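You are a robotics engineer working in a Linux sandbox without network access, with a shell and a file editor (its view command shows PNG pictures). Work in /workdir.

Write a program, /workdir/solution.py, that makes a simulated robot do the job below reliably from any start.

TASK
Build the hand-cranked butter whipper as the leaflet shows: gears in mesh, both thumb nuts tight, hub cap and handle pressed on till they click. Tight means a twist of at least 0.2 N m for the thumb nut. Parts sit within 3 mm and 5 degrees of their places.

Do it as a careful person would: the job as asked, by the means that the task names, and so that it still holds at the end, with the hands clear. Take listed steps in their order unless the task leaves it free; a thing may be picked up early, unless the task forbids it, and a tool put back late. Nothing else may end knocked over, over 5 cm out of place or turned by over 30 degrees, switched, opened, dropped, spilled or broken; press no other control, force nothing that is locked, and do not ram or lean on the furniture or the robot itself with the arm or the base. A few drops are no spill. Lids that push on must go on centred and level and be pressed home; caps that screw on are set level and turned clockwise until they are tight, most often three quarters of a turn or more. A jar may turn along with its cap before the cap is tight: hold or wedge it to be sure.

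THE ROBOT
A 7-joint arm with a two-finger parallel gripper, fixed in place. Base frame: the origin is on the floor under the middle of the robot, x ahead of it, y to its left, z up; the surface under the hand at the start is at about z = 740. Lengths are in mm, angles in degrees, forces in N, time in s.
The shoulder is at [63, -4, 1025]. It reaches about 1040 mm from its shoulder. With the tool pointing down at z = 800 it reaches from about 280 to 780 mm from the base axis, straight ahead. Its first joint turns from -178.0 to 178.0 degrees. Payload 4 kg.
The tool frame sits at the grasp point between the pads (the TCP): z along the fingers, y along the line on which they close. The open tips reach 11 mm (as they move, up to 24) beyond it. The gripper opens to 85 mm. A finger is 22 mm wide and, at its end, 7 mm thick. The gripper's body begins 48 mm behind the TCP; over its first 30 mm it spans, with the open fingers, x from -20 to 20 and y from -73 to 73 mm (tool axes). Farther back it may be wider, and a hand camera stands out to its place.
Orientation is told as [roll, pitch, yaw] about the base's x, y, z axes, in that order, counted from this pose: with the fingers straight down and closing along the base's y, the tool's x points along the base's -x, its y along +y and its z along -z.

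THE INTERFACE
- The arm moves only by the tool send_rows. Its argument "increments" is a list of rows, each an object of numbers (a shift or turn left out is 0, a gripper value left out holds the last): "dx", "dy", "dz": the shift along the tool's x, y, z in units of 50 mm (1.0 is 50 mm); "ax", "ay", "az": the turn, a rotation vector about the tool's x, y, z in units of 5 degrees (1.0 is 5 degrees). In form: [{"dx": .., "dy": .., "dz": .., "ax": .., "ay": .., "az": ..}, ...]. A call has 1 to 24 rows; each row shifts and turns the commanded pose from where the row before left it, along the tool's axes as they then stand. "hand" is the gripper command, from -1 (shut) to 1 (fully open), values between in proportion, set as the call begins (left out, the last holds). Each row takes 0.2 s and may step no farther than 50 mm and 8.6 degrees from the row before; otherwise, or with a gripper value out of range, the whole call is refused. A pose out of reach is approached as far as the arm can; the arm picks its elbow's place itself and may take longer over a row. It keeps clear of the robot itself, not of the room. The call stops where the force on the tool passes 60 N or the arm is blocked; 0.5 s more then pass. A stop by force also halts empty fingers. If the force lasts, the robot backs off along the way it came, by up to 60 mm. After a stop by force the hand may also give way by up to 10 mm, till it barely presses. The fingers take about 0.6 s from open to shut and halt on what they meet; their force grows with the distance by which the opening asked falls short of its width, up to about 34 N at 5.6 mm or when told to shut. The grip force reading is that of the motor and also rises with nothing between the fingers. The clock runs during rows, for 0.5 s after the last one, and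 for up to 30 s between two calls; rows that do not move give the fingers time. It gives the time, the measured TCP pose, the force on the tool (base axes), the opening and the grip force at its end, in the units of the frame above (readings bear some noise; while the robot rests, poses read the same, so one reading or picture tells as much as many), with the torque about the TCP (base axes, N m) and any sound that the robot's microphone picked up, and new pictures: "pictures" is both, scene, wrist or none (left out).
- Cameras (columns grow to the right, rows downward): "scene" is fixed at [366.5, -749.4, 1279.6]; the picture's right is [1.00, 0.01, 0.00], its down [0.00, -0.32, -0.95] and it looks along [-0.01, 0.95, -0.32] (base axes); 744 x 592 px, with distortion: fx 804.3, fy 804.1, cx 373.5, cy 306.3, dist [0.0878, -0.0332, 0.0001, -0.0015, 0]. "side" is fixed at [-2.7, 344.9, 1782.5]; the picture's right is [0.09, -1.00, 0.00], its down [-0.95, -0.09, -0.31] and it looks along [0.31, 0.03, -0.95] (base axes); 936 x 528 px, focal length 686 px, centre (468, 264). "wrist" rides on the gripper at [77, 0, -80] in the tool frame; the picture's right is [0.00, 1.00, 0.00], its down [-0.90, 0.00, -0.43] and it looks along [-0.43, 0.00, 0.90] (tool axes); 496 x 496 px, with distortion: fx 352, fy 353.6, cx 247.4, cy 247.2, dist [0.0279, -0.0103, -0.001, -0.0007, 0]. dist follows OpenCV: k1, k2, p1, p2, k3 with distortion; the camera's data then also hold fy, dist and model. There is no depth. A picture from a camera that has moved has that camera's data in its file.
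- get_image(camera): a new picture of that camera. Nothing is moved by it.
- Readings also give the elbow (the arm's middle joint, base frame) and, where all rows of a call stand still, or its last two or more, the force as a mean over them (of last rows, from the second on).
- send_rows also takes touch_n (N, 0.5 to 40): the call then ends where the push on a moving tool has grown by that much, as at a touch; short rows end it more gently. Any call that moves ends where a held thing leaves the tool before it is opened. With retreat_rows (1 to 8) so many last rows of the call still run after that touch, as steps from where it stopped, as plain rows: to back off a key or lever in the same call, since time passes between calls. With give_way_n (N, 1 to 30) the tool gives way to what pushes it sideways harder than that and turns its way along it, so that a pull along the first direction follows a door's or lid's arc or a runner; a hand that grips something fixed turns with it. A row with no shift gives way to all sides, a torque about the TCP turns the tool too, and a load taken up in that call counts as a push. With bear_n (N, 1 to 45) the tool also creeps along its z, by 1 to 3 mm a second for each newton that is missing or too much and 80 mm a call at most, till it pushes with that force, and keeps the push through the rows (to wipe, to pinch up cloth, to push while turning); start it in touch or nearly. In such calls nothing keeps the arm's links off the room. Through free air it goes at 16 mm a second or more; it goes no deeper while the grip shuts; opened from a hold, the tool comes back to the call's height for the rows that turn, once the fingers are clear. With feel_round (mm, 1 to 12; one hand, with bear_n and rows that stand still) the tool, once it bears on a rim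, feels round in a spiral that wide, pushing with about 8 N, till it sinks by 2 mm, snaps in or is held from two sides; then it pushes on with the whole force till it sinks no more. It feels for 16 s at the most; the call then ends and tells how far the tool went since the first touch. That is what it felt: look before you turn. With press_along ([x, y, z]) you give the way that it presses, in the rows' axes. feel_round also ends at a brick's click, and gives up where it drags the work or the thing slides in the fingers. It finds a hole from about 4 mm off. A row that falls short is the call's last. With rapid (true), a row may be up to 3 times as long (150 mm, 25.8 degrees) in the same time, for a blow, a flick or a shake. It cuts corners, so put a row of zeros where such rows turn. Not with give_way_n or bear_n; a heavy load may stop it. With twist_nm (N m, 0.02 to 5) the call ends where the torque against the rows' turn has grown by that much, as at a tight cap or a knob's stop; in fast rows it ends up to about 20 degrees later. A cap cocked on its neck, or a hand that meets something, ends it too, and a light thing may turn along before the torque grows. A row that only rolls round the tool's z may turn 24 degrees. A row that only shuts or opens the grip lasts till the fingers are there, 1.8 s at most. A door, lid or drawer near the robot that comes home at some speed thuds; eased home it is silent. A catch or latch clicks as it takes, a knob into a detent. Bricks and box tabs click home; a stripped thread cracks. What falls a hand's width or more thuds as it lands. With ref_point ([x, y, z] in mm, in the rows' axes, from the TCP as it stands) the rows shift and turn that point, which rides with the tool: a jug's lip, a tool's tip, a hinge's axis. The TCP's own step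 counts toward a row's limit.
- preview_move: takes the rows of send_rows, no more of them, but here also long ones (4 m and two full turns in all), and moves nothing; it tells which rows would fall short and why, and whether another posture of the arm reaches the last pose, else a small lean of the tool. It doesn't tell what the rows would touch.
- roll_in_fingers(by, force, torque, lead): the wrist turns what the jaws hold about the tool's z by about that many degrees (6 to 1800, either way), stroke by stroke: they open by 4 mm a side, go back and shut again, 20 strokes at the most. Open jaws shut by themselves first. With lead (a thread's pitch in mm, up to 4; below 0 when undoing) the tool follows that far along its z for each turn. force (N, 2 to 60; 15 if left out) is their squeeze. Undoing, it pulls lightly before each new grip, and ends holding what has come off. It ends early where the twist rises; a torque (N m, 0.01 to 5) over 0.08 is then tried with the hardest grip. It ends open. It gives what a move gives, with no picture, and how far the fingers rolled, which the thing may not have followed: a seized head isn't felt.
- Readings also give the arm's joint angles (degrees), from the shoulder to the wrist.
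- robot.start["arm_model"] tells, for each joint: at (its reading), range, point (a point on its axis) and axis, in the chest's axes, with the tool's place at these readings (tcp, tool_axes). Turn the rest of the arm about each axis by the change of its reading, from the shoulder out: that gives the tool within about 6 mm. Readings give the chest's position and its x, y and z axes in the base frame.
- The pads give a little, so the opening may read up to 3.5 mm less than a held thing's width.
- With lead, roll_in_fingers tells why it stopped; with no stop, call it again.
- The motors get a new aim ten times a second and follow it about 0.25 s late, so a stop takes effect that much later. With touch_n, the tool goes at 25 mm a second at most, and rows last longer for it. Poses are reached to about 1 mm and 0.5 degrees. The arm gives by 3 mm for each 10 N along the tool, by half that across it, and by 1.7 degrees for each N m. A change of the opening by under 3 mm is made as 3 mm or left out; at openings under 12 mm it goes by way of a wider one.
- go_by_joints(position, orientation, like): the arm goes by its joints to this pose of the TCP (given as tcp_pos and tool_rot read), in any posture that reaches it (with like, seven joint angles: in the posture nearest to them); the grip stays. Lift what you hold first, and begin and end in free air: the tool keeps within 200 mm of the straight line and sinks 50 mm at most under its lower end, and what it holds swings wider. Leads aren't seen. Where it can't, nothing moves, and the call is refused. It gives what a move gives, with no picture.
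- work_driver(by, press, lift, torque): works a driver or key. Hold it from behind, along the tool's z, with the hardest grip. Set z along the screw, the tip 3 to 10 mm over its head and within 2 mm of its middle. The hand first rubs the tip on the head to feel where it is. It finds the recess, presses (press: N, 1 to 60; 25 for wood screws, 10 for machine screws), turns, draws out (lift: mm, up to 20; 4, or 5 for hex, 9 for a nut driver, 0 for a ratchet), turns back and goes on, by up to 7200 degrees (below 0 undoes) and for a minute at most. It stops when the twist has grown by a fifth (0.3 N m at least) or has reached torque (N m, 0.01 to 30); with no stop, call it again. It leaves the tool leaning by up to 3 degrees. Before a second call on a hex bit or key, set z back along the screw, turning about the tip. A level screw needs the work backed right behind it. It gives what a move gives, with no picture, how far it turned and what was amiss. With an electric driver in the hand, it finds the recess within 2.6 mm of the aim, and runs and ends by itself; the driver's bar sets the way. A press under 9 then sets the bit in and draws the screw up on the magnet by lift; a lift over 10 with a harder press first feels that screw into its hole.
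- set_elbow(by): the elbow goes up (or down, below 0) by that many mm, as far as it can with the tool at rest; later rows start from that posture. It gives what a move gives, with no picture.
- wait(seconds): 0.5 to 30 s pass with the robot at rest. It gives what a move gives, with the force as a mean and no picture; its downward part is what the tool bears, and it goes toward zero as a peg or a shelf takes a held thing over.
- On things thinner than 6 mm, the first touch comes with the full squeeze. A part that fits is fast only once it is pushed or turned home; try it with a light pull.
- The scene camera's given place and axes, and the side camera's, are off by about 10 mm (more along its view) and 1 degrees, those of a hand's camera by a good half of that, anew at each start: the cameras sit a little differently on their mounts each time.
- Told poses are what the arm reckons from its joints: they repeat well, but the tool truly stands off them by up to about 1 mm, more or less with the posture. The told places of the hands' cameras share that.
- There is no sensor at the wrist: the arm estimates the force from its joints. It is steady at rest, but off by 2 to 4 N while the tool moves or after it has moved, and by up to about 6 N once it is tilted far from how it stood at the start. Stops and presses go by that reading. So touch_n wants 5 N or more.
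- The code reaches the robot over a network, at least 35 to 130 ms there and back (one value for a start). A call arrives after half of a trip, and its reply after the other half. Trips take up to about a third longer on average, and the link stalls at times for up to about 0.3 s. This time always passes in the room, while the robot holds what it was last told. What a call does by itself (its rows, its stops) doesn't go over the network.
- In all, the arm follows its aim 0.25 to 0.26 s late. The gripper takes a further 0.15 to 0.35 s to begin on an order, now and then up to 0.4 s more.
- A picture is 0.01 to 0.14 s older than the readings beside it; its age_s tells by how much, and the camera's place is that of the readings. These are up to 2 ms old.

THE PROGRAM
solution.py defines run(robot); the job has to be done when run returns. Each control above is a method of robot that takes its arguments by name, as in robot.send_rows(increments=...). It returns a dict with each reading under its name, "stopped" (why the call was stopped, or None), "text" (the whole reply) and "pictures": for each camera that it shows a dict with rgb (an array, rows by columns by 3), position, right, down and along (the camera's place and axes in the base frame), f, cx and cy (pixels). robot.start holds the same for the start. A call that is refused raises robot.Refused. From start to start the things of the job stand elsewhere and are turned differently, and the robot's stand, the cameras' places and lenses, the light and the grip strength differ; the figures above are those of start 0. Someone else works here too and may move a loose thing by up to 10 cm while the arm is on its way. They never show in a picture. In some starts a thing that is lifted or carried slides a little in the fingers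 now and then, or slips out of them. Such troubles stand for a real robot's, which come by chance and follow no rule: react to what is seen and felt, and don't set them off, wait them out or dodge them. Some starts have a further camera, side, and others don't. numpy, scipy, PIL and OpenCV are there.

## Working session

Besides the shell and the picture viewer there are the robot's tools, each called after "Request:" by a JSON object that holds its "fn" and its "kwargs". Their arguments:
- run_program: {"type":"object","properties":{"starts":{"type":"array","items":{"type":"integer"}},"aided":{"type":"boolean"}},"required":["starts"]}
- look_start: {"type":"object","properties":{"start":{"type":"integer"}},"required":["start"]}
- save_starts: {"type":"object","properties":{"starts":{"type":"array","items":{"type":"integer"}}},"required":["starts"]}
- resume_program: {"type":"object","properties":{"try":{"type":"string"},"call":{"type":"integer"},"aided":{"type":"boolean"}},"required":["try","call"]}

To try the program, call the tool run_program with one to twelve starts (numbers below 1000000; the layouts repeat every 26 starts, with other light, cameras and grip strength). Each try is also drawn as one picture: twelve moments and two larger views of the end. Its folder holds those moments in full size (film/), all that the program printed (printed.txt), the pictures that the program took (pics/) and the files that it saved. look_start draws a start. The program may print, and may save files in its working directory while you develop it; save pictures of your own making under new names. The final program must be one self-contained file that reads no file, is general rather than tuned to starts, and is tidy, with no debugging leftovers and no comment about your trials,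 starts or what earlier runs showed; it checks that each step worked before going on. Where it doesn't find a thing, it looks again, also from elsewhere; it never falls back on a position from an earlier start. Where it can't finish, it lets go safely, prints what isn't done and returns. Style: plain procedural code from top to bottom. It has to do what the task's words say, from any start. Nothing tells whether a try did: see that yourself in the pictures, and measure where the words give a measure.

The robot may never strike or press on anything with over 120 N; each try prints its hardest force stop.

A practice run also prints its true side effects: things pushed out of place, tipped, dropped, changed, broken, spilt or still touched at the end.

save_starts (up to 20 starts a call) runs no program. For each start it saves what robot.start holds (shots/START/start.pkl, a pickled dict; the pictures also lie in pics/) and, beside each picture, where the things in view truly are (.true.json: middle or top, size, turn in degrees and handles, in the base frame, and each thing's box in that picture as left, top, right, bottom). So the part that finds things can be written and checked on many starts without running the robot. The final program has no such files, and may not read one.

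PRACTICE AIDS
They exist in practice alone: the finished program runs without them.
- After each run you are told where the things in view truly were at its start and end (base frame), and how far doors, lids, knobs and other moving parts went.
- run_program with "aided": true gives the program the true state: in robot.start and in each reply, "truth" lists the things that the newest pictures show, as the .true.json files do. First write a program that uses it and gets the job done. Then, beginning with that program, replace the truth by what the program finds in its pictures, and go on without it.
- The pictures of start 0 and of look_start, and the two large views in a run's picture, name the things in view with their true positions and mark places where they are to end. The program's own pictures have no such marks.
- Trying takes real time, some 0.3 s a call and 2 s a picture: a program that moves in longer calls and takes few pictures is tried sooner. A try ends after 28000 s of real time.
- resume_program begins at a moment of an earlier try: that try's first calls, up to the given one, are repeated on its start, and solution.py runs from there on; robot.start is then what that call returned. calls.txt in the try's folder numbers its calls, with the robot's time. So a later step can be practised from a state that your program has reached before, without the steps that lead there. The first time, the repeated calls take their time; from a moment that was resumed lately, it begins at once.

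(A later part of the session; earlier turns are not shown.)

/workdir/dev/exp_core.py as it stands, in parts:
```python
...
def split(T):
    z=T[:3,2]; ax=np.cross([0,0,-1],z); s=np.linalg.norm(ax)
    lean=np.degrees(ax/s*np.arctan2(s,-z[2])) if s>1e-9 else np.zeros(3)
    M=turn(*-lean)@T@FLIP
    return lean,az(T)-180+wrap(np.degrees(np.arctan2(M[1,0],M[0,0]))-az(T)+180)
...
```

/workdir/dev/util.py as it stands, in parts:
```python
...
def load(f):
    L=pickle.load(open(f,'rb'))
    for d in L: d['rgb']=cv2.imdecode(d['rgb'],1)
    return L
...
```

Request:
{"fn": "run_program", "kwargs": {"starts": [258,259,260,261,262,263,264,265]}}

```text
start 258: the program ran to its end; ended at 977 s after 401 calls; force stops 0; side effects: none; picture: runs/051_start258/film.png
truly, at the start (base frame, mm): whipper base middle [451.0, 526.0, 807.0], turned 7.0 degrees; whipper bowl middle [196.0, 548.0, 775.0], turned 44.0 degrees; geared lid middle [137.0, 687.0, 772.0], turned 55.0 degrees; bridge bar middle [720.0, 336.0, 755.0], turned 30.0 degrees; wire beater middle [290.0, 627.0, 780.0], turned -94.0 degrees; brass pinion middle [245.0, 445.0, 745.0], turned 51.0 degrees; blue double gear middle [574.0, 211.0, 751.0], turned -137.0 degrees; red crank gear middle [619.0, 440.0, 767.0], turned -20.0 degrees; crank arm middle [299.0, 756.0, 753.0], turned 33.0 degrees; black spacer sleeve middle [445.0, 331.0, 753.0], turned 101.0 degrees; black spacer sleeve middle [682.0, 400.0, 753.0], turned -34.0 degrees; thumb nut middle [451.0, 204.0, 746.0], turned -58.0 degrees; thumb nut middle [567.0, 358.0, 746.0], turned 100.0 degrees; black hub cap middle [566.0, 103.0, 746.0], turned 174.0 degrees; wooden crank handle middle [335.0, 420.0, 753.0],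 turned 45.0 degrees; copper onion dome middle [647.0, 117.0, 780.0], turned -45.0 degrees
truly, at the end (base frame, mm): whipper base middle [451.0, 525.0, 807.0], turned 7.0 degrees; whipper bowl middle [452.0, 526.0, 789.0], turned 11.0 degrees; geared lid middle [451.0, 526.0, 844.0], turned -173.0 degrees; bridge bar middle [451.0, 526.0, 859.0], turned -173.0 degrees; wire beater middle [453.0, 531.0, 800.0], turned -105.0 degrees; brass pinion middle [452.0, 526.0, 835.0], turned 16.0 degrees; blue double gear middle [451.0, 490.0, 842.0], turned -95.0 degrees; red crank gear middle [427.0, 524.0, 870.0], turned 7.0 degrees; crank arm middle [403.0, 521.0, 890.0], turned -173.0 degrees; black spacer sleeve middle [519.0, 534.0, 843.0], turned 116.0 degrees; black spacer sleeve middle [384.0, 517.0, 843.0], turned 115.0 degrees; thumb nut middle [518.0, 534.0, 868.0], turned -71.0 degrees; thumb nut middle [383.0, 517.0, 868.0], turned 89.0 degrees; black hub cap middle [426.0, 524.0, 896.0], turned -155.0 degrees; wooden crank handle middle [376.0, 517.0, 903.0], turned -92.0 degrees; whipper leaflet middle [602.0, 708.0, 873.0], turned -45.0 degrees
pinion: it slipped out of the fingers
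bar: it slipped out of the fingers

start 259: the program ran to its end; ended at 846 s after 340 calls; force stops 0; side effects: none; picture: runs/051_start259/film.png
truly, at the start (base frame, mm): whipper base middle [444.0, 567.0, 807.0], turned -40.0 degrees; whipper bowl middle [156.0, 654.0, 775.0], turned -47.0 degrees; geared lid middle [278.0, 831.0, 772.0], turned 46.0 degrees; bridge bar middle [562.0, 464.0, 755.0], turned 45.0 degrees; wire beater middle [315.0, 647.0, 780.0], turned -136.0 degrees; brass pinion middle [302.0, 555.0, 745.0], turned 48.0 degrees; blue double gear middle [261.0, 508.0, 751.0], turned -59.0 degrees; red crank gear middle [690.0, 357.0, 767.0], turned 107.0 degrees; crank arm middle [355.0, 762.0, 753.0], turned 73.0 degrees; black spacer sleeve middle [494.0, 283.0, 753.0], turned -23.0 degrees; black spacer sleeve middle [385.0, 457.0, 753.0], turned -33.0 degrees; thumb nut middle [449.0, 419.0, 746.0], turned 21.0 degrees; thumb nut middle [546.0, 260.0, 746.0], turned -20.0 degrees; black hub cap middle [562.0, 311.0, 746.0], turned 95.0 degrees; wooden crank handle middle [444.0, 334.0, 753.0], turned -3.0 degrees; copper onion dome middle [647.0, 187.0, 780.0], turned -45.0 degrees
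truly, at the end (base frame, mm): whipper base middle [443.0, 567.0, 807.0], turned -39.0 degrees; whipper bowl middle [443.0, 567.0, 789.0], turned -30.0 degrees; geared lid middle [443.0, 567.0, 844.0], turned -39.0 degrees; bridge bar middle [444.0, 567.0, 859.0], turned -39.0 degrees; wire beater middle [448.0, 567.0, 800.0], turned -180.0 degrees; brass pinion middle [443.0, 568.0, 835.0], turned 61.0 degrees; blue double gear middle [469.0, 592.0, 842.0], turned -79.0 degrees; red crank gear middle [461.0, 552.0, 870.0], turned 140.0 degrees; crank arm middle [481.0, 536.0, 890.0], turned -39.0 degrees; black spacer sleeve middle [391.0, 610.0, 843.0], turned 7.0 degrees; black spacer sleeve middle [496.0, 524.0, 843.0], turned -123.0 degrees; thumb nut middle [496.0, 524.0, 868.0], turned -80.0 degrees; thumb nut middle [391.0, 610.0, 868.0], turned -13.0 degrees; black hub cap middle [462.0, 551.0, 896.0], turned 125.0 degrees; wooden crank handle middle [502.0, 519.0, 903.0], turned -120.0 degrees; bar rest middle [562.0, 464.0, 746.0], turned -45.0 degrees
nut: it has moved from between the fingers

start 260: the program ran to its end; ended at 849 s after 350 calls; force stops 0; side effects: none; picture: runs/051_start260/film.png
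truly, at the start (base frame, mm): whipper base middle [305.0, 546.0, 807.0], turned -129.0 degrees; whipper bowl middle [53.0, 608.0, 775.0], turned 44.0 degrees; geared lid middle [148.0, 766.0, 772.0], turned 36.0 degrees; bridge bar middle [603.0, 305.0, 755.0], turned 43.0 degrees; wire beater middle [233.0, 653.0, 780.0], turned 28.0 degrees; brass pinion middle [408.0, 498.0, 745.0], turned -136.0 degrees; blue double gear middle [287.0, 360.0, 751.0], turned 127.0 degrees; red crank gear middle [383.0, 277.0, 767.0], turned -106.0 degrees; crank arm middle [273.0, 722.0, 753.0], turned -48.0 degrees; black spacer sleeve middle [472.0, 201.0, 753.0], turned 69.0 degrees; black spacer sleeve middle [475.0, 267.0, 753.0], turned 85.0 degrees; thumb nut middle [424.0, 217.0, 746.0], turned 47.0 degrees; thumb nut middle [479.0, 398.0, 746.0], turned 141.0 degrees; black hub cap middle [517.0, 360.0, 746.0], turned 102.0 degrees; wooden crank handle middle [504.0, 481.0, 753.0], turned 101.0 degrees; bar rest middle [603.0, 305.0, 746.0], turned -47.0 degrees
truly, at the end (base frame, mm): whipper base middle [305.0, 546.0, 807.0], turned -129.0 degrees; whipper bowl middle [304.0, 546.0, 789.0], turned 15.0 degrees; geared lid middle [305.0, 547.0, 844.0], turned -129.0 degrees; bridge bar middle [305.0, 546.0, 859.0], turned -130.0 degrees; wire beater middle [301.0, 548.0, 800.0], turned -30.0 degrees; brass pinion middle [305.0, 546.0, 835.0], turned -89.0 degrees; blue double gear middle [329.0, 521.0, 842.0], turned -169.0 degrees; red crank gear middle [289.0, 528.0, 870.0], turned -130.0 degrees; crank arm middle [273.0, 510.0, 890.0], turned -130.0 degrees; black spacer sleeve middle [348.0, 599.0, 843.0], turned 100.0 degrees; black spacer sleeve middle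 [261.0, 494.0, 843.0], turned 114.0 degrees; thumb nut middle [348.0, 599.0, 868.0], turned 49.0 degrees; thumb nut middle [261.0, 494.0, 868.0], turned 129.0 degrees; black hub cap middle [289.0, 528.0, 896.0], turned 117.0 degrees; wooden crank handle middle [255.0, 489.0, 903.0], turned -161.0 degrees; whipper leaflet middle [529.0, 703.0, 873.0], turned -45.0 degrees
sleeve: it is no longer where it was

start 261: the program ran to its end; ended at 1053 s after 412 calls; force stops 0; side effects: none; picture: runs/051_start261/film.png
truly, at the start (base frame, mm): whipper base middle [291.0, 526.0, 807.0], turned -137.0 degrees; whipper bowl middle [87.0, 518.0, 775.0], turned 116.0 degrees; geared lid middle [59.0, 755.0, 772.0], turned 48.0 degrees; bridge bar middle [534.0, 327.0, 755.0], turned 44.0 degrees; wire beater middle [166.0, 683.0, 780.0], turned 135.0 degrees; brass pinion middle [215.0, 323.0, 745.0], turned 16.0 degrees; blue double gear middle [457.0, 220.0, 751.0], turned 61.0 degrees; red crank gear middle [422.0, 442.0, 767.0], turned 141.0 degrees; crank arm middle [169.0, 424.0, 753.0], turned 179.0 degrees; black spacer sleeve middle [222.0, 591.0, 753.0], turned 133.0 degrees; black spacer sleeve middle [611.0, 319.0, 753.0], turned -111.0 degrees; thumb nut middle [340.0, 331.0, 746.0], turned 7.0 degrees; thumb nut middle [312.0, 198.0, 746.0], turned 153.0 degrees; black hub cap middle [462.0, 330.0, 746.0], turned 43.0 degrees; wooden crank handle middle [266.0, 289.0, 753.0], turned -77.0 degrees; bar rest middle [534.0, 327.0, 746.0], turned -46.0 degrees
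truly, at the end (base frame, mm): whipper base middle [292.0, 526.0, 807.0], turned -136.0 degrees; whipper bowl middle [293.0, 526.0, 789.0], turned 101.0 degrees; geared lid middle [293.0, 526.0, 844.0], turned 44.0 degrees; bridge bar middle [293.0, 526.0, 859.0], turned 43.0 degrees; wire beater middle [293.0, 522.0, 800.0], turned 90.0 degrees; brass pinion middle [293.0, 526.0, 835.0], turned 31.0 degrees; blue double gear middle [272.0, 556.0, 842.0], turned 152.0 degrees; red crank gear middle [310.0, 543.0, 870.0], turned 106.0 degrees; crank arm middle [327.0, 560.0, 891.0], turned 46.0 degrees; black spacer sleeve middle [342.0, 572.0, 843.0], turned 179.0 degrees; black spacer sleeve middle [243.0, 479.0, 843.0], turned -50.0 degrees; thumb nut middle [341.0, 573.0, 868.0], turned -6.0 degrees; thumb nut middle [243.0, 479.0, 868.0], turned 157.0 degrees; black hub cap middle [311.0, 544.0, 896.0], turned 58.0 degrees; wooden crank handle middle [346.0, 580.0, 903.0], turned -16.0 degrees; whipper leaflet middle [435.0, 728.0, 873.0], turned -44.0 degrees
pinion: it is no longer where it was
crank: it slipped out of the fingers
crank: a pose was out of reach

start 262: the program ran to its end; ended at 890 s after 363 calls; force stops 0; side effects: none; picture: runs/051_start262/film.png
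truly, at the start (base frame, mm): whipper base middle [408.0, 432.0, 807.0], turned -42.0 degrees; whipper bowl middle [245.0, 530.0, 775.0], turned -120.0 degrees; geared lid middle [207.0, 682.0, 772.0], turned 38.0 degrees; bridge bar middle [735.0, 300.0, 755.0], turned 62.0 degrees; wire beater middle [339.0, 628.0, 780.0], turned -92.0 degrees; brass pinion middle [629.0, 169.0, 745.0], turned -83.0 degrees; blue double gear middle [447.0, 570.0, 751.0], turned 86.0 degrees; red crank gear middle [496.0, 236.0, 767.0], turned 144.0 degrees; crank arm middle [263.0, 368.0, 753.0], turned -5.0 degrees; black spacer sleeve middle [694.0, 132.0, 753.0], turned 30.0 degrees; black spacer sleeve middle [474.0, 503.0, 753.0], turned 36.0 degrees; thumb nut middle [538.0, 122.0, 746.0], turned -140.0 degrees; thumb nut middle [584.0, 313.0, 746.0], turned -173.0 degrees; black hub cap middle [593.0, 212.0, 746.0], turned 160.0 degrees; wooden crank handle middle [374.0, 292.0, 753.0], turned 156.0 degrees
truly, at the end (base frame, mm): whipper base middle [407.0, 432.0, 807.0], turned -42.0 degrees; whipper bowl middle [407.0, 433.0, 789.0], turned -106.0 degrees; geared lid middle [407.0, 432.0, 844.0], turned -43.0 degrees; bridge bar middle [407.0, 432.0, 859.0], turned -43.0 degrees; wire beater middle [406.0, 437.0, 800.0], turned -74.0 degrees; brass pinion middle [407.0, 433.0, 835.0], turned -134.0 degrees; blue double gear middle [435.0, 455.0, 842.0], turned 58.0 degrees; red crank gear middle [424.0, 417.0, 870.0], turned 138.0 degrees; crank arm middle [441.0, 400.0, 891.0], turned -42.0 degrees; black spacer sleeve middle [357.0, 478.0, 843.0], turned 62.0 degrees; black spacer sleeve middle [457.0, 386.0, 843.0], turned 95.0 degrees; thumb nut middle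 [457.0, 386.0, 868.0], turned -167.0 degrees; thumb nut middle [357.0, 478.0, 868.0], turned -170.0 degrees; black hub cap middle [424.0, 417.0, 897.0], turned -171.0 degrees; wooden crank handle middle [462.0, 382.0, 903.0], turned -152.0 degrees; whipper leaflet middle [602.0, 638.0, 873.0], turned -45.0 degrees
sleeve: it is no longer where it was

start 263: the program ran to its end; ended at 825 s after 344 calls; force stops 0; side effects: none; picture: runs/051_start263/film.png
truly, at the start (base frame, mm): whipper base middle [355.0, 511.0, 807.0], turned -16.0 degrees; whipper bowl middle [40.0, 557.0, 775.0], turned 144.0 degrees; geared lid middle [115.0, 728.0, 772.0], turned 46.0 degrees; bridge bar middle [559.0, 290.0, 755.0], turned 45.0 degrees; wire beater middle [229.0, 651.0, 780.0], turned 106.0 degrees; brass pinion middle [327.0, 320.0, 745.0], turned 134.0 degrees; blue double gear middle [163.0, 364.0, 751.0], turned -69.0 degrees; red crank gear middle [277.0, 377.0, 767.0], turned -124.0 degrees; crank arm middle [209.0, 444.0, 753.0], turned -4.0 degrees; black spacer sleeve middle [394.0, 318.0, 753.0], turned -99.0 degrees; black spacer sleeve middle [357.0, 267.0, 753.0], turned -52.0 degrees; thumb nut middle [496.0, 365.0, 746.0], turned 26.0 degrees; thumb nut middle [460.0, 224.0, 746.0], turned -82.0 degrees; black hub cap middle [448.0, 400.0, 746.0], turned 1.0 degrees; wooden crank handle middle [562.0, 198.0, 753.0], turned 78.0 degrees; bar rest middle [559.0, 290.0, 746.0], turned -45.0 degrees
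truly, at the end (base frame, mm): whipper base middle [355.0, 511.0, 807.0], turned -16.0 degrees; whipper bowl middle [356.0, 511.0, 789.0], turned 97.0 degrees; geared lid middle [355.0, 511.0, 844.0], turned -17.0 degrees; bridge bar middle [355.0, 511.0, 859.0], turned -17.0 degrees; wire beater middle [354.0, 508.0, 800.0], turned 60.0 degrees; brass pinion middle [356.0, 512.0, 835.0], turned 120.0 degrees; blue double gear middle [370.0, 545.0, 842.0], turned -75.0 degrees; red crank gear middle [378.0, 505.0, 870.0], turned -139.0 degrees; crank arm middle [402.0, 497.0, 890.0], turned -18.0 degrees; black spacer sleeve middle [420.0, 492.0, 843.0], turned -145.0 degrees; black spacer sleeve middle [290.0, 531.0, 843.0], turned -7.0 degrees; thumb nut middle [420.0, 492.0, 868.0], turned -16.0 degrees; thumb nut middle [290.0, 530.0, 868.0], turned -80.0 degrees; black hub cap middle [379.0, 504.0, 896.0], turned 16.0 degrees; wooden crank handle middle [428.0, 488.0, 903.0], turned -75.0 degrees; whipper leaflet middle [496.0, 684.0, 873.0], turned -46.0 degrees
blue gear: it has moved from between the fingers

start 264: the program ran to its end; ended at 906 s after 368 calls; force stops 0; side effects: none; picture: runs/051_start264/film.png
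truly, at the start (base frame, mm): whipper base middle [336.0, 609.0, 807.0], turned 118.0 degrees; whipper bowl middle [131.0, 633.0, 775.0], turned -45.0 degrees; geared lid middle [40.0, 749.0, 760.0], turned 16.0 degrees; bridge bar middle [594.0, 396.0, 755.0], turned 45.0 degrees; wire beater middle [284.0, 804.0, 780.0], turned -60.0 degrees; brass pinion middle [354.0, 297.0, 745.0], turned 39.0 degrees; blue double gear middle [308.0, 456.0, 751.0], turned -132.0 degrees; red crank gear middle [586.0, 517.0, 767.0], turned 29.0 degrees; crank arm middle [190.0, 706.0, 753.0], turned 5.0 degrees; black spacer sleeve middle [178.0, 563.0, 753.0], turned 32.0 degrees; black spacer sleeve middle [523.0, 609.0, 753.0], turned 4.0 degrees; thumb nut middle [482.0, 501.0, 746.0], turned 33.0 degrees; thumb nut middle [482.0, 152.0, 746.0], turned -70.0 degrees; black hub cap middle [404.0, 340.0, 746.0], turned -156.0 degrees; wooden crank handle middle [524.0, 461.0, 753.0], turned -153.0 degrees
truly, at the end (base frame, mm): whipper base middle [336.0, 609.0, 807.0], turned 118.0 degrees; whipper bowl middle [336.0, 609.0, 789.0], turned -43.0 degrees; geared lid middle [336.0, 609.0, 844.0], turned -63.0 degrees; bridge bar middle [336.0, 609.0, 859.0], turned -63.0 degrees; wire beater middle [337.0, 614.0, 800.0], turned -90.0 degrees; brass pinion middle [337.0, 610.0, 835.0], turned 149.0 degrees; blue double gear middle [370.0, 621.0, 842.0], turned -145.0 degrees; red crank gear middle [347.0, 588.0, 870.0], turned 57.0 degrees; crank arm middle [359.0, 566.0, 890.0], turned -62.0 degrees; black spacer sleeve middle [305.0, 669.0, 843.0], turned 33.0 degrees; black spacer sleeve middle [367.0, 548.0, 843.0], turned 63.0 degrees; thumb nut middle [367.0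, 549.0, 868.0], turned 21.0 degrees; thumb nut middle [304.0, 669.0, 868.0], turned -35.0 degrees; black hub cap middle [348.0, 587.0, 896.0], turned -125.0 degrees; wooden crank handle middle [373.0, 542.0, 903.0], turned -63.0 degrees; whipper leaflet middle [532.0, 779.0, 873.0], turned -45.0 degrees

start 265: the program ran to its end; ended at 864 s after 353 calls; force stops 0; side effects: none; picture: runs/051_start265/film.png
truly, at the start (base frame, mm): whipper base middle [368.0, 584.0, 807.0], turned -48.0 degrees; whipper bowl middle [121.0, 626.0, 775.0], turned -47.0 degrees; geared lid middle [140.0, 837.0, 772.0], turned 39.0 degrees; bridge bar middle [579.0, 331.0, 755.0], turned 62.0 degrees; wire beater middle [210.0, 577.0, 780.0], turned 137.0 degrees; brass pinion middle [471.0, 413.0, 745.0], turned 158.0 degrees; blue double gear middle [148.0, 472.0, 751.0], turned -6.0 degrees; red crank gear middle [330.0, 459.0, 767.0], turned -43.0 degrees; crank arm middle [228.0, 748.0, 753.0], turned 86.0 degrees; black spacer sleeve middle [193.0, 379.0, 753.0], turned -52.0 degrees; black spacer sleeve middle [425.0, 386.0, 753.0], turned -23.0 degrees; thumb nut middle [249.0, 413.0, 746.0], turned -125.0 degrees; thumb nut middle [477.0, 329.0, 746.0], turned 108.0 degrees; black hub cap middle [258.0, 339.0, 746.0], turned 142.0 degrees; wooden crank handle middle [405.0, 273.0, 753.0], turned 27.0 degrees
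truly, at the end (base frame, mm): whipper base middle [368.0, 584.0, 807.0], turned -48.0 degrees; whipper bowl middle [368.0, 584.0, 789.0], turned -33.0 degrees; geared lid middle [368.0, 583.0, 844.0], turned -48.0 degrees; bridge bar middle [368.0, 583.0, 859.0], turned -48.0 degrees; wire beater middle [369.0, 580.0, 800.0], turned 104.0 degrees; brass pinion middle [367.0, 584.0, 835.0], turned -76.0 degrees; blue double gear middle [397.0, 603.0, 842.0], turned -11.0 degrees; red crank gear middle [384.0, 566.0, 870.0], turned -45.0 degrees; crank arm middle [401.0, 548.0, 890.0], turned -46.0 degrees; black spacer sleeve middle [414.0, 534.0, 843.0], turned -9.0 degrees; black spacer sleeve middle [322.0, 634.0, 843.0], turned -8.0 degrees; thumb nut middle [414.0, 534.0, 868.0], turned -138.0 degrees; thumb nut middle [322.0, 634.0, 868.0], turned 126.0 degrees; black hub cap middle [385.0, 565.0, 896.0], turned 127.0 degrees; wooden crank handle middle [421.0, 528.0, 903.0], turned -106.0 degrees; whipper leaflet middle [552.0, 699.0, 873.0], turned -45.0 degrees
lid: it slipped out of the fingers
nut: it slipped out of the fingers
```

```bash
cd /workdir && cmp solution.py tmp/final_051.py && echo same; ls runs/051_start261/film | head -20; python - <<'E'
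import cv2, numpy as np
ims=[cv2.imread(f'/workdir/runs/051_start{s}/film.png') for s in (258,261,265)]
print([i.shape for i in ims])
E
```

```text
same
00_0s.png
01_32s.png
02_84s.png
03_125s.png
04_180s.png
05_239s.png
06_344s.png
07_432s.png
08_601s.png
09_826s.png
10_928s.png
11_1053s.png
[(1000, 1280, 3), (1000, 1280, 3), (1000, 1280, 3)]
```

View /workdir/runs/051_start261/film.png

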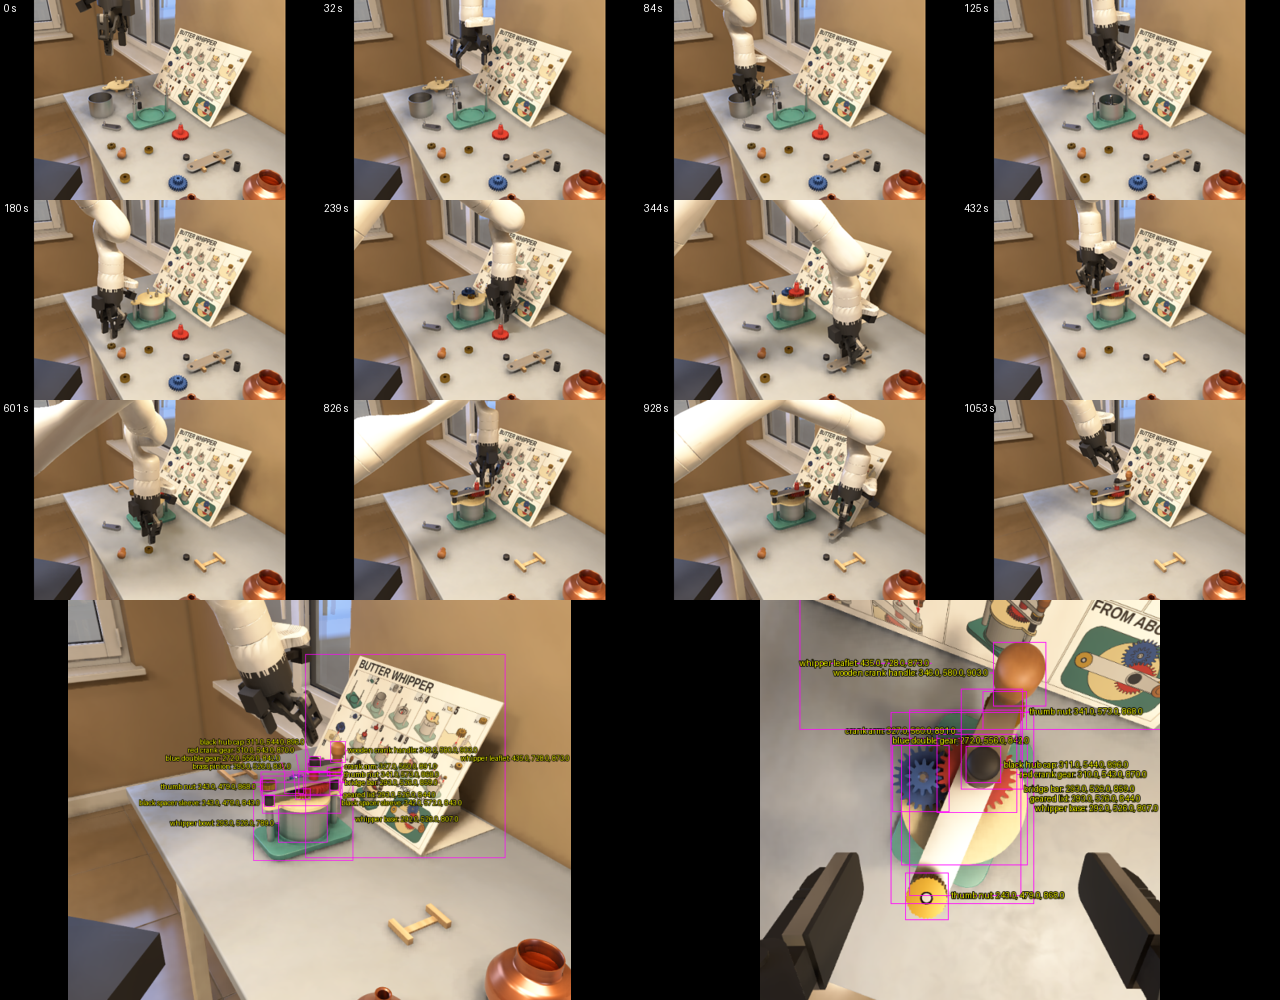

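Request:
{"fn": "run_program", "kwargs": {"starts": [266,267,268,269,270,271,272,273]}}

```text
start 266: the program ran to its end; ended at 788 s after 330 calls; force stops 0; side effects: none; picture: runs/052_start266/film.png
truly, at the start (base frame, mm): whipper base middle [318.0, 522.0, 807.0], turned -47.0 degrees; whipper bowl middle [42.0, 609.0, 775.0], turned -38.0 degrees; geared lid middle [195.0, 733.0, 772.0], turned 7.0 degrees; bridge bar middle [655.0, 368.0, 755.0], turned 58.0 degrees; wire beater middle [353.0, 669.0, 780.0], turned -119.0 degrees; brass pinion middle [542.0, 247.0, 745.0], turned -44.0 degrees; blue double gear middle [441.0, 397.0, 751.0], turned -41.0 degrees; red crank gear middle [484.0, 523.0, 767.0], turned 15.0 degrees; crank arm middle [418.0, 164.0, 753.0], turned 174.0 degrees; black spacer sleeve middle [139.0, 504.0, 753.0], turned -96.0 degrees; black spacer sleeve middle [532.0, 466.0, 753.0], turned -122.0 degrees; thumb nut middle [394.0, 354.0, 746.0], turned 52.0 degrees; thumb nut middle [488.0, 276.0, 746.0], turned 19.0 degrees; black hub cap middle [586.0, 263.0, 746.0], turned -24.0 degrees; wooden crank handle middle [537.0, 366.0, 753.0], turned 20.0 degrees
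truly, at the end (base frame, mm): whipper base middle [318.0, 521.0, 807.0], turned -47.0 degrees; whipper bowl middle [317.0, 521.0, 789.0], turned -52.0 degrees; geared lid middle [318.0, 521.0, 844.0], turned -47.0 degrees; bridge bar middle [318.0, 521.0, 859.0], turned -47.0 degrees; wire beater middle [321.0, 524.0, 800.0], turned -150.0 degrees; brass pinion middle [318.0, 522.0, 835.0], turned -90.0 degrees; blue double gear middle [348.0, 542.0, 842.0], turned -30.0 degrees; red crank gear middle [334.0, 504.0, 870.0], turned 15.0 degrees; crank arm middle [352.0, 486.0, 890.0], turned -45.0 degrees; black spacer sleeve middle [272.0, 571.0, 843.0], turned -79.0 degrees; black spacer sleeve middle [364.0, 471.0, 843.0], turned -17.0 degrees; thumb nut middle [364.0, 472.0, 868.0], turned 54.0 degrees; thumb nut middle [271.0, 571.0, 868.0], turned 37.0 degrees; black hub cap middle [335.0, 503.0, 897.0], turned 7.0 degrees; wooden crank handle middle [371.0, 467.0, 903.0], turned -75.0 degrees; whipper leaflet middle [532.0, 708.0, 873.0], turned -45.0 degrees
crank: it is no longer where it was

start 267: the program ran to its end; ended at 961 s after 390 calls; force stops 0; side effects: none; picture: runs/052_start267/film.png
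truly, at the start (base frame, mm): whipper base middle [277.0, 501.0, 807.0], turned -97.0 degrees; whipper bowl middle [118.0, 594.0, 775.0], turned 121.0 degrees; geared lid middle [47.0, 752.0, 772.0], turned 45.0 degrees; bridge bar middle [586.0, 383.0, 755.0], turned 47.0 degrees; wire beater middle [217.0, 717.0, 780.0], turned 178.0 degrees; brass pinion middle [311.0, 660.0, 745.0], turned 122.0 degrees; blue double gear middle [410.0, 406.0, 751.0], turned -111.0 degrees; red crank gear middle [332.0, 336.0, 767.0], turned -100.0 degrees; crank arm middle [10.0, 521.0, 753.0], turned -76.0 degrees; black spacer sleeve middle [353.0, 244.0, 753.0], turned -43.0 degrees; black spacer sleeve middle [353.0, 636.0, 753.0], turned 117.0 degrees; thumb nut middle [671.0, 355.0, 746.0], turned 86.0 degrees; thumb nut middle [448.0, 182.0, 746.0], turned -30.0 degrees; black hub cap middle [444.0, 287.0, 746.0], turned 13.0 degrees; wooden crank handle middle [472.0, 478.0, 753.0], turned 19.0 degrees; copper onion dome middle [506.0, 117.0, 780.0], turned -45.0 degrees
truly, at the end (base frame, mm): whipper base middle [277.0, 501.0, 807.0], turned -97.0 degrees; whipper bowl middle [278.0, 501.0, 789.0], turned 106.0 degrees; geared lid middle [277.0, 501.0, 844.0], turned 83.0 degrees; bridge bar middle [278.0, 501.0, 859.0], turned 83.0 degrees; wire beater middle [282.0, 501.0, 800.0], turned -180.0 degrees; brass pinion middle [277.0, 501.0, 835.0], turned 180.0 degrees; blue double gear middle [242.0, 510.0, 842.0], turned -149.0 degrees; red crank gear middle [280.0, 525.0, 870.0], turned -96.0 degrees; crank arm middle [283.0, 549.0, 891.0], turned 83.0 degrees; black spacer sleeve middle [270.0, 434.0, 843.0], turned 2.0 degrees; black spacer sleeve middle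 [286.0, 569.0, 843.0], turned 117.0 degrees; thumb nut middle [286.0, 569.0, 868.0], turned 103.0 degrees; thumb nut middle [269.0, 434.0, 868.0], turned 16.0 degrees; black hub cap middle [280.0, 526.0, 896.0], turned 58.0 degrees; wooden crank handle middle [472.0, 478.0, 753.0], turned 19.0 degrees; whipper leaflet middle [459.0, 723.0, 873.0], turned -45.0 degrees
handle: it is no longer where it was
handle: it is no longer where it was
handle: it is no longer where it was
Stopped (the handle is nowhere to be seen). Not done: handle

start 268: the program ran to its end; ended at 1030 s after 422 calls; force stops 0; side effects: none; picture: runs/052_start268/film.png
truly, at the start (base frame, mm): whipper base middle [316.0, 561.0, 807.0], turned -52.0 degrees; whipper bowl middle [104.0, 550.0, 775.0], turned 101.0 degrees; geared lid middle [-2.0, 702.0, 760.0], turned 44.0 degrees; bridge bar middle [559.0, 361.0, 755.0], turned 45.0 degrees; wire beater middle [215.0, 717.0, 780.0], turned 173.0 degrees; brass pinion middle [557.0, 243.0, 745.0], turned 37.0 degrees; blue double gear middle [463.0, 578.0, 751.0], turned -32.0 degrees; red crank gear middle [518.0, 480.0, 767.0], turned 70.0 degrees; crank arm middle [177.0, 454.0, 753.0], turned -50.0 degrees; black spacer sleeve middle [444.0, 451.0, 753.0], turned -163.0 degrees; black spacer sleeve middle [249.0, 468.0, 753.0], turned 91.0 degrees; thumb nut middle [410.0, 417.0, 746.0], turned 168.0 degrees; thumb nut middle [253.0, 402.0, 746.0], turned -56.0 degrees; black hub cap middle [470.0, 190.0, 746.0], turned -26.0 degrees; wooden crank handle middle [373.0, 303.0, 753.0], turned 87.0 degrees; copper onion dome middle [541.0, 152.0, 780.0], turned -45.0 degrees
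truly, at the end (base frame, mm): whipper base middle [315.0, 561.0, 807.0], turned -52.0 degrees; whipper bowl middle [316.0, 561.0, 789.0], turned 116.0 degrees; geared lid middle [315.0, 561.0, 844.0], turned -52.0 degrees; bridge bar middle [316.0, 561.0, 859.0], turned -52.0 degrees; wire beater middle [320.0, 561.0, 800.0], turned -180.0 degrees; brass pinion middle [315.0, 562.0, 835.0], turned 1.0 degrees; blue double gear middle [346.0, 579.0, 842.0], turned -25.0 degrees; red crank gear middle [329.0, 542.0, 870.0], turned 124.0 degrees; crank arm middle [344.0, 522.0, 891.0], turned -55.0 degrees; black spacer sleeve middle [274.0, 615.0, 843.0], turned -146.0 degrees; black spacer sleeve middle [357.0, 507.0, 843.0], turned 106.0 degrees; thumb nut middle [357.0, 507.0, 868.0], turned 174.0 degrees; thumb nut middle [274.0, 615.0, 868.0], turned -64.0 degrees; black hub cap middle [330.0, 541.0, 896.0], turned -72.0 degrees; wooden crank handle middle [359.0, 499.0, 903.0], turned -45.0 degrees; whipper leaflet middle [496.0, 744.0, 873.0], turned -45.0 degrees
bowl: it is no longer where it was

start 269: the program ran to its end; ended at 920 s after 386 calls; force stops 0; side effects: none; picture: runs/052_start269/film.png
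truly, at the start (base frame, mm): whipper base middle [438.0, 523.0, 807.0], turned -128.0 degrees; whipper bowl middle [174.0, 531.0, 775.0], turned 78.0 degrees; geared lid middle [242.0, 730.0, 772.0], turned 51.0 degrees; bridge bar middle [699.0, 293.0, 755.0], turned 44.0 degrees; wire beater middle [354.0, 636.0, 780.0], turned 31.0 degrees; brass pinion middle [631.0, 132.0, 745.0], turned -78.0 degrees; blue double gear middle [571.0, 456.0, 751.0], turned 81.0 degrees; red crank gear middle [658.0, 412.0, 767.0], turned -118.0 degrees; crank arm middle [287.0, 431.0, 753.0], turned -6.0 degrees; black spacer sleeve middle [550.0, 182.0, 753.0], turned 75.0 degrees; black spacer sleeve middle [370.0, 420.0, 753.0], turned -123.0 degrees; thumb nut middle [802.0, 290.0, 746.0], turned -56.0 degrees; thumb nut middle [483.0, 340.0, 746.0], turned 19.0 degrees; black hub cap middle [381.0, 282.0, 746.0], turned 166.0 degrees; wooden crank handle middle [574.0, 287.0, 753.0], turned -135.0 degrees
truly, at the end (base frame, mm): whipper base middle [437.0, 524.0, 807.0], turned -129.0 degrees; whipper bowl middle [437.0, 525.0, 789.0], turned 47.0 degrees; geared lid middle [437.0, 524.0, 844.0], turned -129.0 degrees; bridge bar middle [437.0, 524.0, 859.0], turned -129.0 degrees; wire beater middle [435.0, 521.0, 800.0], turned 59.0 degrees; brass pinion middle [437.0, 525.0, 835.0], turned -1.0 degrees; blue double gear middle [462.0, 498.0, 842.0], turned 160.0 degrees; red crank gear middle [422.0, 505.0, 870.0], turned -129.0 degrees; crank arm middle [406.0, 486.0, 890.0], turned -129.0 degrees; black spacer sleeve middle [480.0, 577.0, 843.0], turned 119.0 degrees; black spacer sleeve middle [394.0, 471.0, 843.0], turned 12.0 degrees; thumb nut middle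 [395.0, 471.0, 868.0], turned -37.0 degrees; thumb nut middle [480.0, 577.0, 868.0], turned 8.0 degrees; black hub cap middle [421.0, 504.0, 896.0], turned -179.0 degrees; wooden crank handle middle [389.0, 464.0, 903.0], turned 151.0 degrees; whipper leaflet middle [666.0, 637.0, 873.0], turned -40.0 degrees

start 270: the program ran to its end; ended at 883 s after 379 calls; force stops 0; side effects: none; picture: runs/052_start270/film.png
truly, at the start (base frame, mm): whipper base middle [276.0, 556.0, 807.0], turned 129.0 degrees; whipper bowl middle [76.0, 611.0, 775.0], turned 41.0 degrees; geared lid middle [-35.0, 770.0, 770.0], turned -170.0 degrees; bridge bar middle [354.0, 407.0, 755.0], turned 33.0 degrees; wire beater middle [392.0, 623.0, 780.0], turned 150.0 degrees; brass pinion middle [447.0, 312.0, 745.0], turned 45.0 degrees; blue double gear middle [195.0, 690.0, 751.0], turned -47.0 degrees; red crank gear middle [518.0, 455.0, 767.0], turned -87.0 degrees; crank arm middle [162.0, 480.0, 753.0], turned -80.0 degrees; black spacer sleeve middle [225.0, 416.0, 753.0], turned -52.0 degrees; black spacer sleeve middle [294.0, 680.0, 753.0], turned 134.0 degrees; thumb nut middle [476.0, 377.0, 746.0], turned 31.0 degrees; thumb nut middle [439.0, 232.0, 746.0], turned 126.0 degrees; black hub cap middle [384.0, 281.0, 746.0], turned -17.0 degrees; wooden crank handle middle [538.0, 336.0, 753.0], turned 10.0 degrees; bar rest middle [354.0, 407.0, 746.0], turned -57.0 degrees
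truly, at the end (base frame, mm): whipper base middle [276.0, 556.0, 807.0], turned 130.0 degrees; whipper bowl middle [276.0, 556.0, 789.0], turned 34.0 degrees; geared lid middle [276.0, 556.0, 844.0], turned 129.0 degrees; bridge bar middle [276.0, 556.0, 859.0], turned 129.0 degrees; wire beater middle [280.0, 557.0, 800.0], turned -165.0 degrees; brass pinion middle [276.0, 556.0, 835.0], turned 135.0 degrees; blue double gear middle [246.0, 537.0, 842.0], turned -87.0 degrees; red crank gear middle [261.0, 574.0, 870.0], turned -53.0 degrees; crank arm middle [247.0, 593.0, 891.0], turned 127.0 degrees; black spacer sleeve middle [319.0, 503.0, 843.0], turned -67.0 degrees; black spacer sleeve middle [233.0, 609.0, 843.0], turned 179.0 degrees; thumb nut middle [233.0, 608.0, 868.0], turned 37.0 degrees; thumb nut middle [319.0, 504.0, 868.0], turned 147.0 degrees; black hub cap middle [261.0, 574.0, 897.0], turned 13.0 degrees; wooden crank handle middle [230.0, 615.0, 903.0], turned -166.0 degrees; bar rest middle [354.0, 407.0, 746.0], turned -57.0 degrees
beater: it slipped out of the fingers

start 271: the program ran to its end; ended at 845 s after 339 calls; force stops 0; side effects: none; picture: runs/052_start271/film.png
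truly, at the start (base frame, mm): whipper base middle [334.0, 494.0, 807.0], turned -44.0 degrees; whipper bowl middle [54.0, 541.0, 775.0], turned -94.0 degrees; geared lid middle [153.0, 776.0, 772.0], turned 60.0 degrees; bridge bar middle [630.0, 446.0, 755.0], turned 36.0 degrees; wire beater middle [268.0, 646.0, 780.0], turned -68.0 degrees; brass pinion middle [439.0, 248.0, 745.0], turned 75.0 degrees; blue double gear middle [464.0, 537.0, 751.0], turned -59.0 degrees; red crank gear middle [482.0, 373.0, 767.0], turned 99.0 degrees; crank arm middle [179.0, 606.0, 753.0], turned -23.0 degrees; black spacer sleeve middle [258.0, 391.0, 753.0], turned -47.0 degrees; black spacer sleeve middle [270.0, 321.0, 753.0], turned 21.0 degrees; thumb nut middle [307.0, 385.0, 746.0], turned 47.0 degrees; thumb nut middle [574.0, 304.0, 746.0], turned 112.0 degrees; black hub cap middle [399.0, 296.0, 746.0], turned 122.0 degrees; wooden crank handle middle [703.0, 342.0, 753.0], turned 9.0 degrees
truly, at the end (base frame, mm): whipper base middle [333.0, 494.0, 807.0], turned -44.0 degrees; whipper bowl middle [334.0, 495.0, 789.0], turned -108.0 degrees; geared lid middle [333.0, 494.0, 844.0], turned -44.0 degrees; bridge bar middle [334.0, 493.0, 859.0], turned -44.0 degrees; wire beater middle [331.0, 498.0, 800.0], turned -60.0 degrees; brass pinion middle [333.0, 495.0, 835.0], turned 2.0 degrees; blue double gear middle [362.0, 516.0, 842.0], turned -59.0 degrees; red crank gear middle [351.0, 477.0, 870.0], turned 73.0 degrees; crank arm middle [368.0, 460.0, 890.0], turned -45.0 degrees; black spacer sleeve middle [382.0, 446.0, 843.0], turned 14.0 degrees; black spacer sleeve middle [285.0, 541.0, 843.0], turned 3.0 degrees; thumb nut middle [382.0, 446.0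, 868.0], turned -12.0 degrees; thumb nut middle [284.0, 541.0, 868.0], turned 112.0 degrees; black hub cap middle [351.0, 477.0, 896.0], turned 137.0 degrees; wooden crank handle middle [387.0, 440.0, 903.0], turned -74.0 degrees; whipper leaflet middle [508.0, 711.0, 873.0], turned -45.0 degrees

start 272: the program ran to its end; ended at 1200 s after 463 calls; force stops 0; side effects: none; picture: runs/052_start272/film.png
truly, at the start (base frame, mm): whipper base middle [500.0, 375.0, 807.0], turned -90.0 degrees; whipper bowl middle [358.0, 608.0, 775.0], turned -101.0 degrees; geared lid middle [541.0, 701.0, 772.0], turned 135.0 degrees; bridge bar middle [532.0, 143.0, 755.0], turned -5.0 degrees; wire beater middle [541.0, 534.0, 780.0], turned 105.0 degrees; brass pinion middle [583.0, 43.0, 745.0], turned 156.0 degrees; blue double gear middle [405.0, 511.0, 751.0], turned -180.0 degrees; red crank gear middle [612.0, 216.0, 767.0], turned 179.0 degrees; crank arm middle [369.0, 242.0, 753.0], turned -78.0 degrees; black spacer sleeve middle [370.0, 387.0, 753.0], turned 36.0 degrees; black spacer sleeve middle [622.0, 308.0, 753.0], turned -50.0 degrees; thumb nut middle [370.0, 152.0, 746.0], turned -17.0 degrees; thumb nut middle [732.0, 111.0, 746.0], turned -157.0 degrees; black hub cap middle [401.0, 102.0, 746.0], turned 68.0 degrees; wooden crank handle middle [370.0, 16.0, 753.0], turned 178.0 degrees
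truly, at the end (base frame, mm): whipper base middle [499.0, 375.0, 807.0], turned -90.0 degrees; whipper bowl middle [500.0, 375.0, 789.0], turned -102.0 degrees; geared lid middle [500.0, 376.0, 844.0], turned 90.0 degrees; bridge bar middle [500.0, 375.0, 859.0], turned 89.0 degrees; wire beater middle [499.0, 371.0, 800.0], turned 90.0 degrees; brass pinion middle [500.0, 376.0, 835.0], turned -90.0 degrees; blue double gear middle [464.0, 381.0, 842.0], turned 147.0 degrees; red crank gear middle [500.0, 399.0, 870.0], turned 148.0 degrees; crank arm middle [369.0, 242.0, 753.0], turned -78.0 degrees; black spacer sleeve middle [500.0, 443.0, 843.0], turned 66.0 degrees; black spacer sleeve middle [499.0, 308.0, 843.0], turned 59.0 degrees; thumb nut middle [499.0, 307.0, 868.0], turned -43.0 degrees; thumb nut middle [500.0, 443.0, 868.0], turned -151.0 degrees; black hub cap middle [401.0, 102.0, 746.0], turned 68.0 degrees; wooden crank handle middle [370.0, 16.0, 753.0], turned 178.0 degrees
beater: it slipped out of the fingers
blue gear: it slipped out of the fingers
bar: it slipped out of the fingers
bar: the fingers have no room round it
crank: it is no longer where it was
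crank: it is no longer where it was
crank: it is no longer where it was
crank: it is no longer where it was
Stopped (the crank is nowhere to be seen). Not done: crank, cap, handle

start 273: the program ran to its end; ended at 1075 s after 444 calls; force stops 0; side effects: none; picture: runs/052_start273/film.png
truly, at the start (base frame, mm): whipper base middle [336.0, 442.0, 807.0], turned -45.0 degrees; whipper bowl middle [150.0, 454.0, 775.0], turned 143.0 degrees; geared lid middle [181.0, 721.0, 772.0], turned -30.0 degrees; bridge bar middle [560.0, 250.0, 755.0], turned 54.0 degrees; wire beater middle [291.0, 606.0, 780.0], turned -56.0 degrees; brass pinion middle [361.0, 285.0, 745.0], turned -73.0 degrees; blue double gear middle [495.0, 459.0, 751.0], turned -88.0 degrees; red crank gear middle [635.0, 183.0, 767.0], turned -39.0 degrees; crank arm middle [101.0, 604.0, 753.0], turned 158.0 degrees; black spacer sleeve middle [265.0, 382.0, 753.0], turned -166.0 degrees; black spacer sleeve middle [315.0, 224.0, 753.0], turned -85.0 degrees; thumb nut middle [383.0, 533.0, 746.0], turned 91.0 degrees; thumb nut middle [564.0, 368.0, 746.0], turned -150.0 degrees; black hub cap middle [738.0, 336.0, 746.0], turned -113.0 degrees; wooden crank handle middle [452.0, 345.0, 753.0], turned -151.0 degrees; bar rest middle [560.0, 250.0, 746.0], turned -36.0 degrees
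truly, at the end (base frame, mm): whipper base middle [336.0, 442.0, 807.0], turned -45.0 degrees; whipper bowl middle [335.0, 443.0, 789.0], turned 158.0 degrees; geared lid middle [335.0, 443.0, 844.0], turned -45.0 degrees; bridge bar middle [336.0, 442.0, 859.0], turned -46.0 degrees; wire beater middle [333.0, 447.0, 800.0], turned -60.0 degrees; brass pinion middle [335.0, 443.0, 835.0], turned -120.0 degrees; blue double gear middle [365.0, 464.0, 842.0], turned -87.0 degrees; red crank gear middle [352.0, 426.0, 870.0], turned 15.0 degrees; crank arm middle [370.0, 408.0, 890.0], turned -44.0 degrees; black spacer sleeve middle [384.0, 393.0, 843.0], turned 104.0 degrees; black spacer sleeve middle [288.0, 490.0, 843.0], turned -70.0 degrees; thumb nut middle [384.0, 394.0, 868.0], turned 81.0 degrees; thumb nut middle [288.0, 490.0, 868.0], turned -146.0 degrees; black hub cap middle [353.0, 425.0, 896.0], turned -83.0 degrees; wooden crank handle middle [390.0, 389.0, 903.0], turned -40.0 degrees; whipper leaflet middle [503.0, 665.0, 873.0], turned -44.0 degrees
```

```bash
cd /workdir; cat > tmp/m2.py <<'E'
import sys,glob,json,cv2,numpy as np
ims=[]
for r,p,lo in (('052_start267',(472,478,753),330),('052_start272',(369,242,753),380)):
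    n=0
    for f in sorted(glob.glob(f'runs/{r}/pics/*_wrist.json')):
        k=int(f.split('/')[-1][:3]); d=json.load(open(f)); v=np.array(p)-d['position']
        if k>lo and np.linalg.norm(v)<215 and v@d['along']/np.linalg.norm(v)>0.85 and n<4:
            im=cv2.imread(f[:-4]+'png'); cv2.putText(im,f'{r[-3:]}:{k}',(5,20),0,0.7,(0,255,255),2); ims.append(im); n+=1; print(r,k,d['position'],d['along'])
    ims+= [ims[0]*0]*(4-n)
cv2.imwrite('tmp/a.jpg',np.vstack([np.hstack(ims[i:i+4]) for i in (0,4)]),[1,92])
E
python tmp/m2.py; sed -n '/^STEEL/,/^TUMBLES/p;/^WOOD/p' src/20_shapes.py | head -20; grep -n "STEEL\b.*=\|WOOD\b.*=" src/*.py | head; cat tmp/w2.py | head -30; sed -n '/^def view_of/,/^def project/p' src/*.py | head -50
```

```text
052_start267 350 [582.9, 494.5, 864.6] [-0.7542, -0.0604, -0.6539]
052_start267 357 [583.0, 495.0, 863.5] [-0.7572, -0.0676, -0.6497]
052_start267 400 [583.7, 494.8, 864.7] [-0.7556, -0.0616, -0.6522]
052_start272 446 [380.1, 182.3, 880.1] [-0.1116, 0.5371, -0.8361]
052_start272 454 [381.7, 181.4, 880.7] [-0.1113, 0.5402, -0.8341]
052_start272 463 [382.5, 180.9, 880.8] [-0.114, 0.5393, -0.8344]
052_start272 471 [382.4, 181.3, 880.1] [-0.1167, 0.5419, -0.8324]
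STEEL = (-0.9, -0.08, -0.15), (0.7, 0.16, 0.33)
BRASS = (-1.3, -0.12, 0.17), (0.7, 0.55, 2.2)
BLACK = (-2.2, -0.12, -0.2), (-0.35, 0.17, 0.22)
CREAM = (-0.25, -0.05, 0.08), (0.8, 0.2, 0.55)
BLUE = (-1.4, -0.55, -1.1), (0.1, -0.03, -0.2)
RED = (-1.3, 0.5, 0.25), (0.2, 1.5, 1.2)
WOOD = (-0.9, 0.22, 0.3), (0.1, 0.52, 0.85)
WOOD = (-0.9, 0.22, 0.3), (0.1, 0.52, 0.85)
PAPER = (-0.25, -0.05, 0.0), (0.7, 0.12, 0.2)

ON_REST = at(z=12)
ON_SIDE = at(z=13) @ turn(y=90) @ at(z=-17.5)  # the handle's stance

# The tilts and rolls at which a part that has fallen can come to rest.
TUMBLES = {
src/20_shapes.py:170:STEEL = (-0.9, -0.08, -0.15), (0.7, 0.16, 0.33)
src/20_shapes.py:176:WOOD = (-0.9, 0.22, 0.3), (0.1, 0.52, 0.85)
src/20_shapes.py:216:    'beater': kind(STEEL, 0.36, 120, turns=(0, 60)),
exec(open('/workdir/dev/lab.py').read())
def dbg(*a): print(*a)
for job in sys.argv[1:]:
    r,k,name=job.split(':'); k=int(k)
    L=pickle.load(open(f'runs/{r}/shots.pkl','rb'))
    vars(S).update(pickle.load(open(sorted(glob.glob(f'runs/{r}/state_*.pkl'),key=lambda f:int(f.split('_')[-1][:-4]))[0],'rb'))[1])
    S.things=[SimpleNamespace(name=a,pose=p,built=b,lost=False) for a,p,b in L[k]['things']]; S.base=S.things[0]; S.held=None; S.shunned=[]
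    th=[t for t in S.things if t.name==name][-1]; S.aim=L[k]['tool']; S.free_spot=find_free_spot()
    step=[s for s in STEPS if s.name==name][0]
    for _ in range(4):
        print(job,'thing in base',(inv(S.base.pose)@th.pose@at(z=height_of(name)/2))[:3,3],(inv(S.base.pose)@th.pose)[:3,0],(inv(S.base.pose)@th.pose)[:3,2],tilt_of(th.pose))
        t0=time.time(); p=choose_grasp(th,None,25) if has_tumbled(name,th.pose) else choose_grasp(th,seats(step),step.rise); print(p.cost,p.crowded,'radius',radius(th.pose),'strains',strain(th.pose@p.grasp,45),strain(p.seat@p.grasp,25),'leans',180-tilt_of(th.pose@p.grasp),180-tilt_of(p.seat@p.grasp),'to',tilt_of(p.seat))
        if p.crowded<CLASH: break
        t0=time.time(); w=choose_shove(th); print(f'{time.time()-t0:.0f}s')
        if not w: break
        th.pose=at(*(w[1]-w[0])[:3,3]*52/65)@th.pose
def view_of(reply):
    """The wrist camera's picture freed of distortion, with the told poses of the camera and the tool."""
    shot = reply['pictures']['wrist']
    lens = np.array([[shot['f'], 0, shot['cx']], [0, shot.get('fy', shot['f']), shot['cy']], [0, 0, 1]])
    rgb = cv2.undistort(np.asarray(shot['rgb'], np.float32), lens, np.array(shot.get('dist', np.zeros(5)), float))
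    told = at(*shot['position'])
    u, _, v = np.linalg.svd(np.column_stack([shot['right'], shot['down'], shot['along']]))
    told[:3, :3] = u @ v
    return SimpleNamespace(rgb=cv2.GaussianBlur(rgb, (0, 0), 0.6), lens=lens, told=told, tool=tool_of(reply),
                           gap=reply['finger_gap'])


def camera_of(view):
    return view.told @ S.mount


def project(view, points):
```

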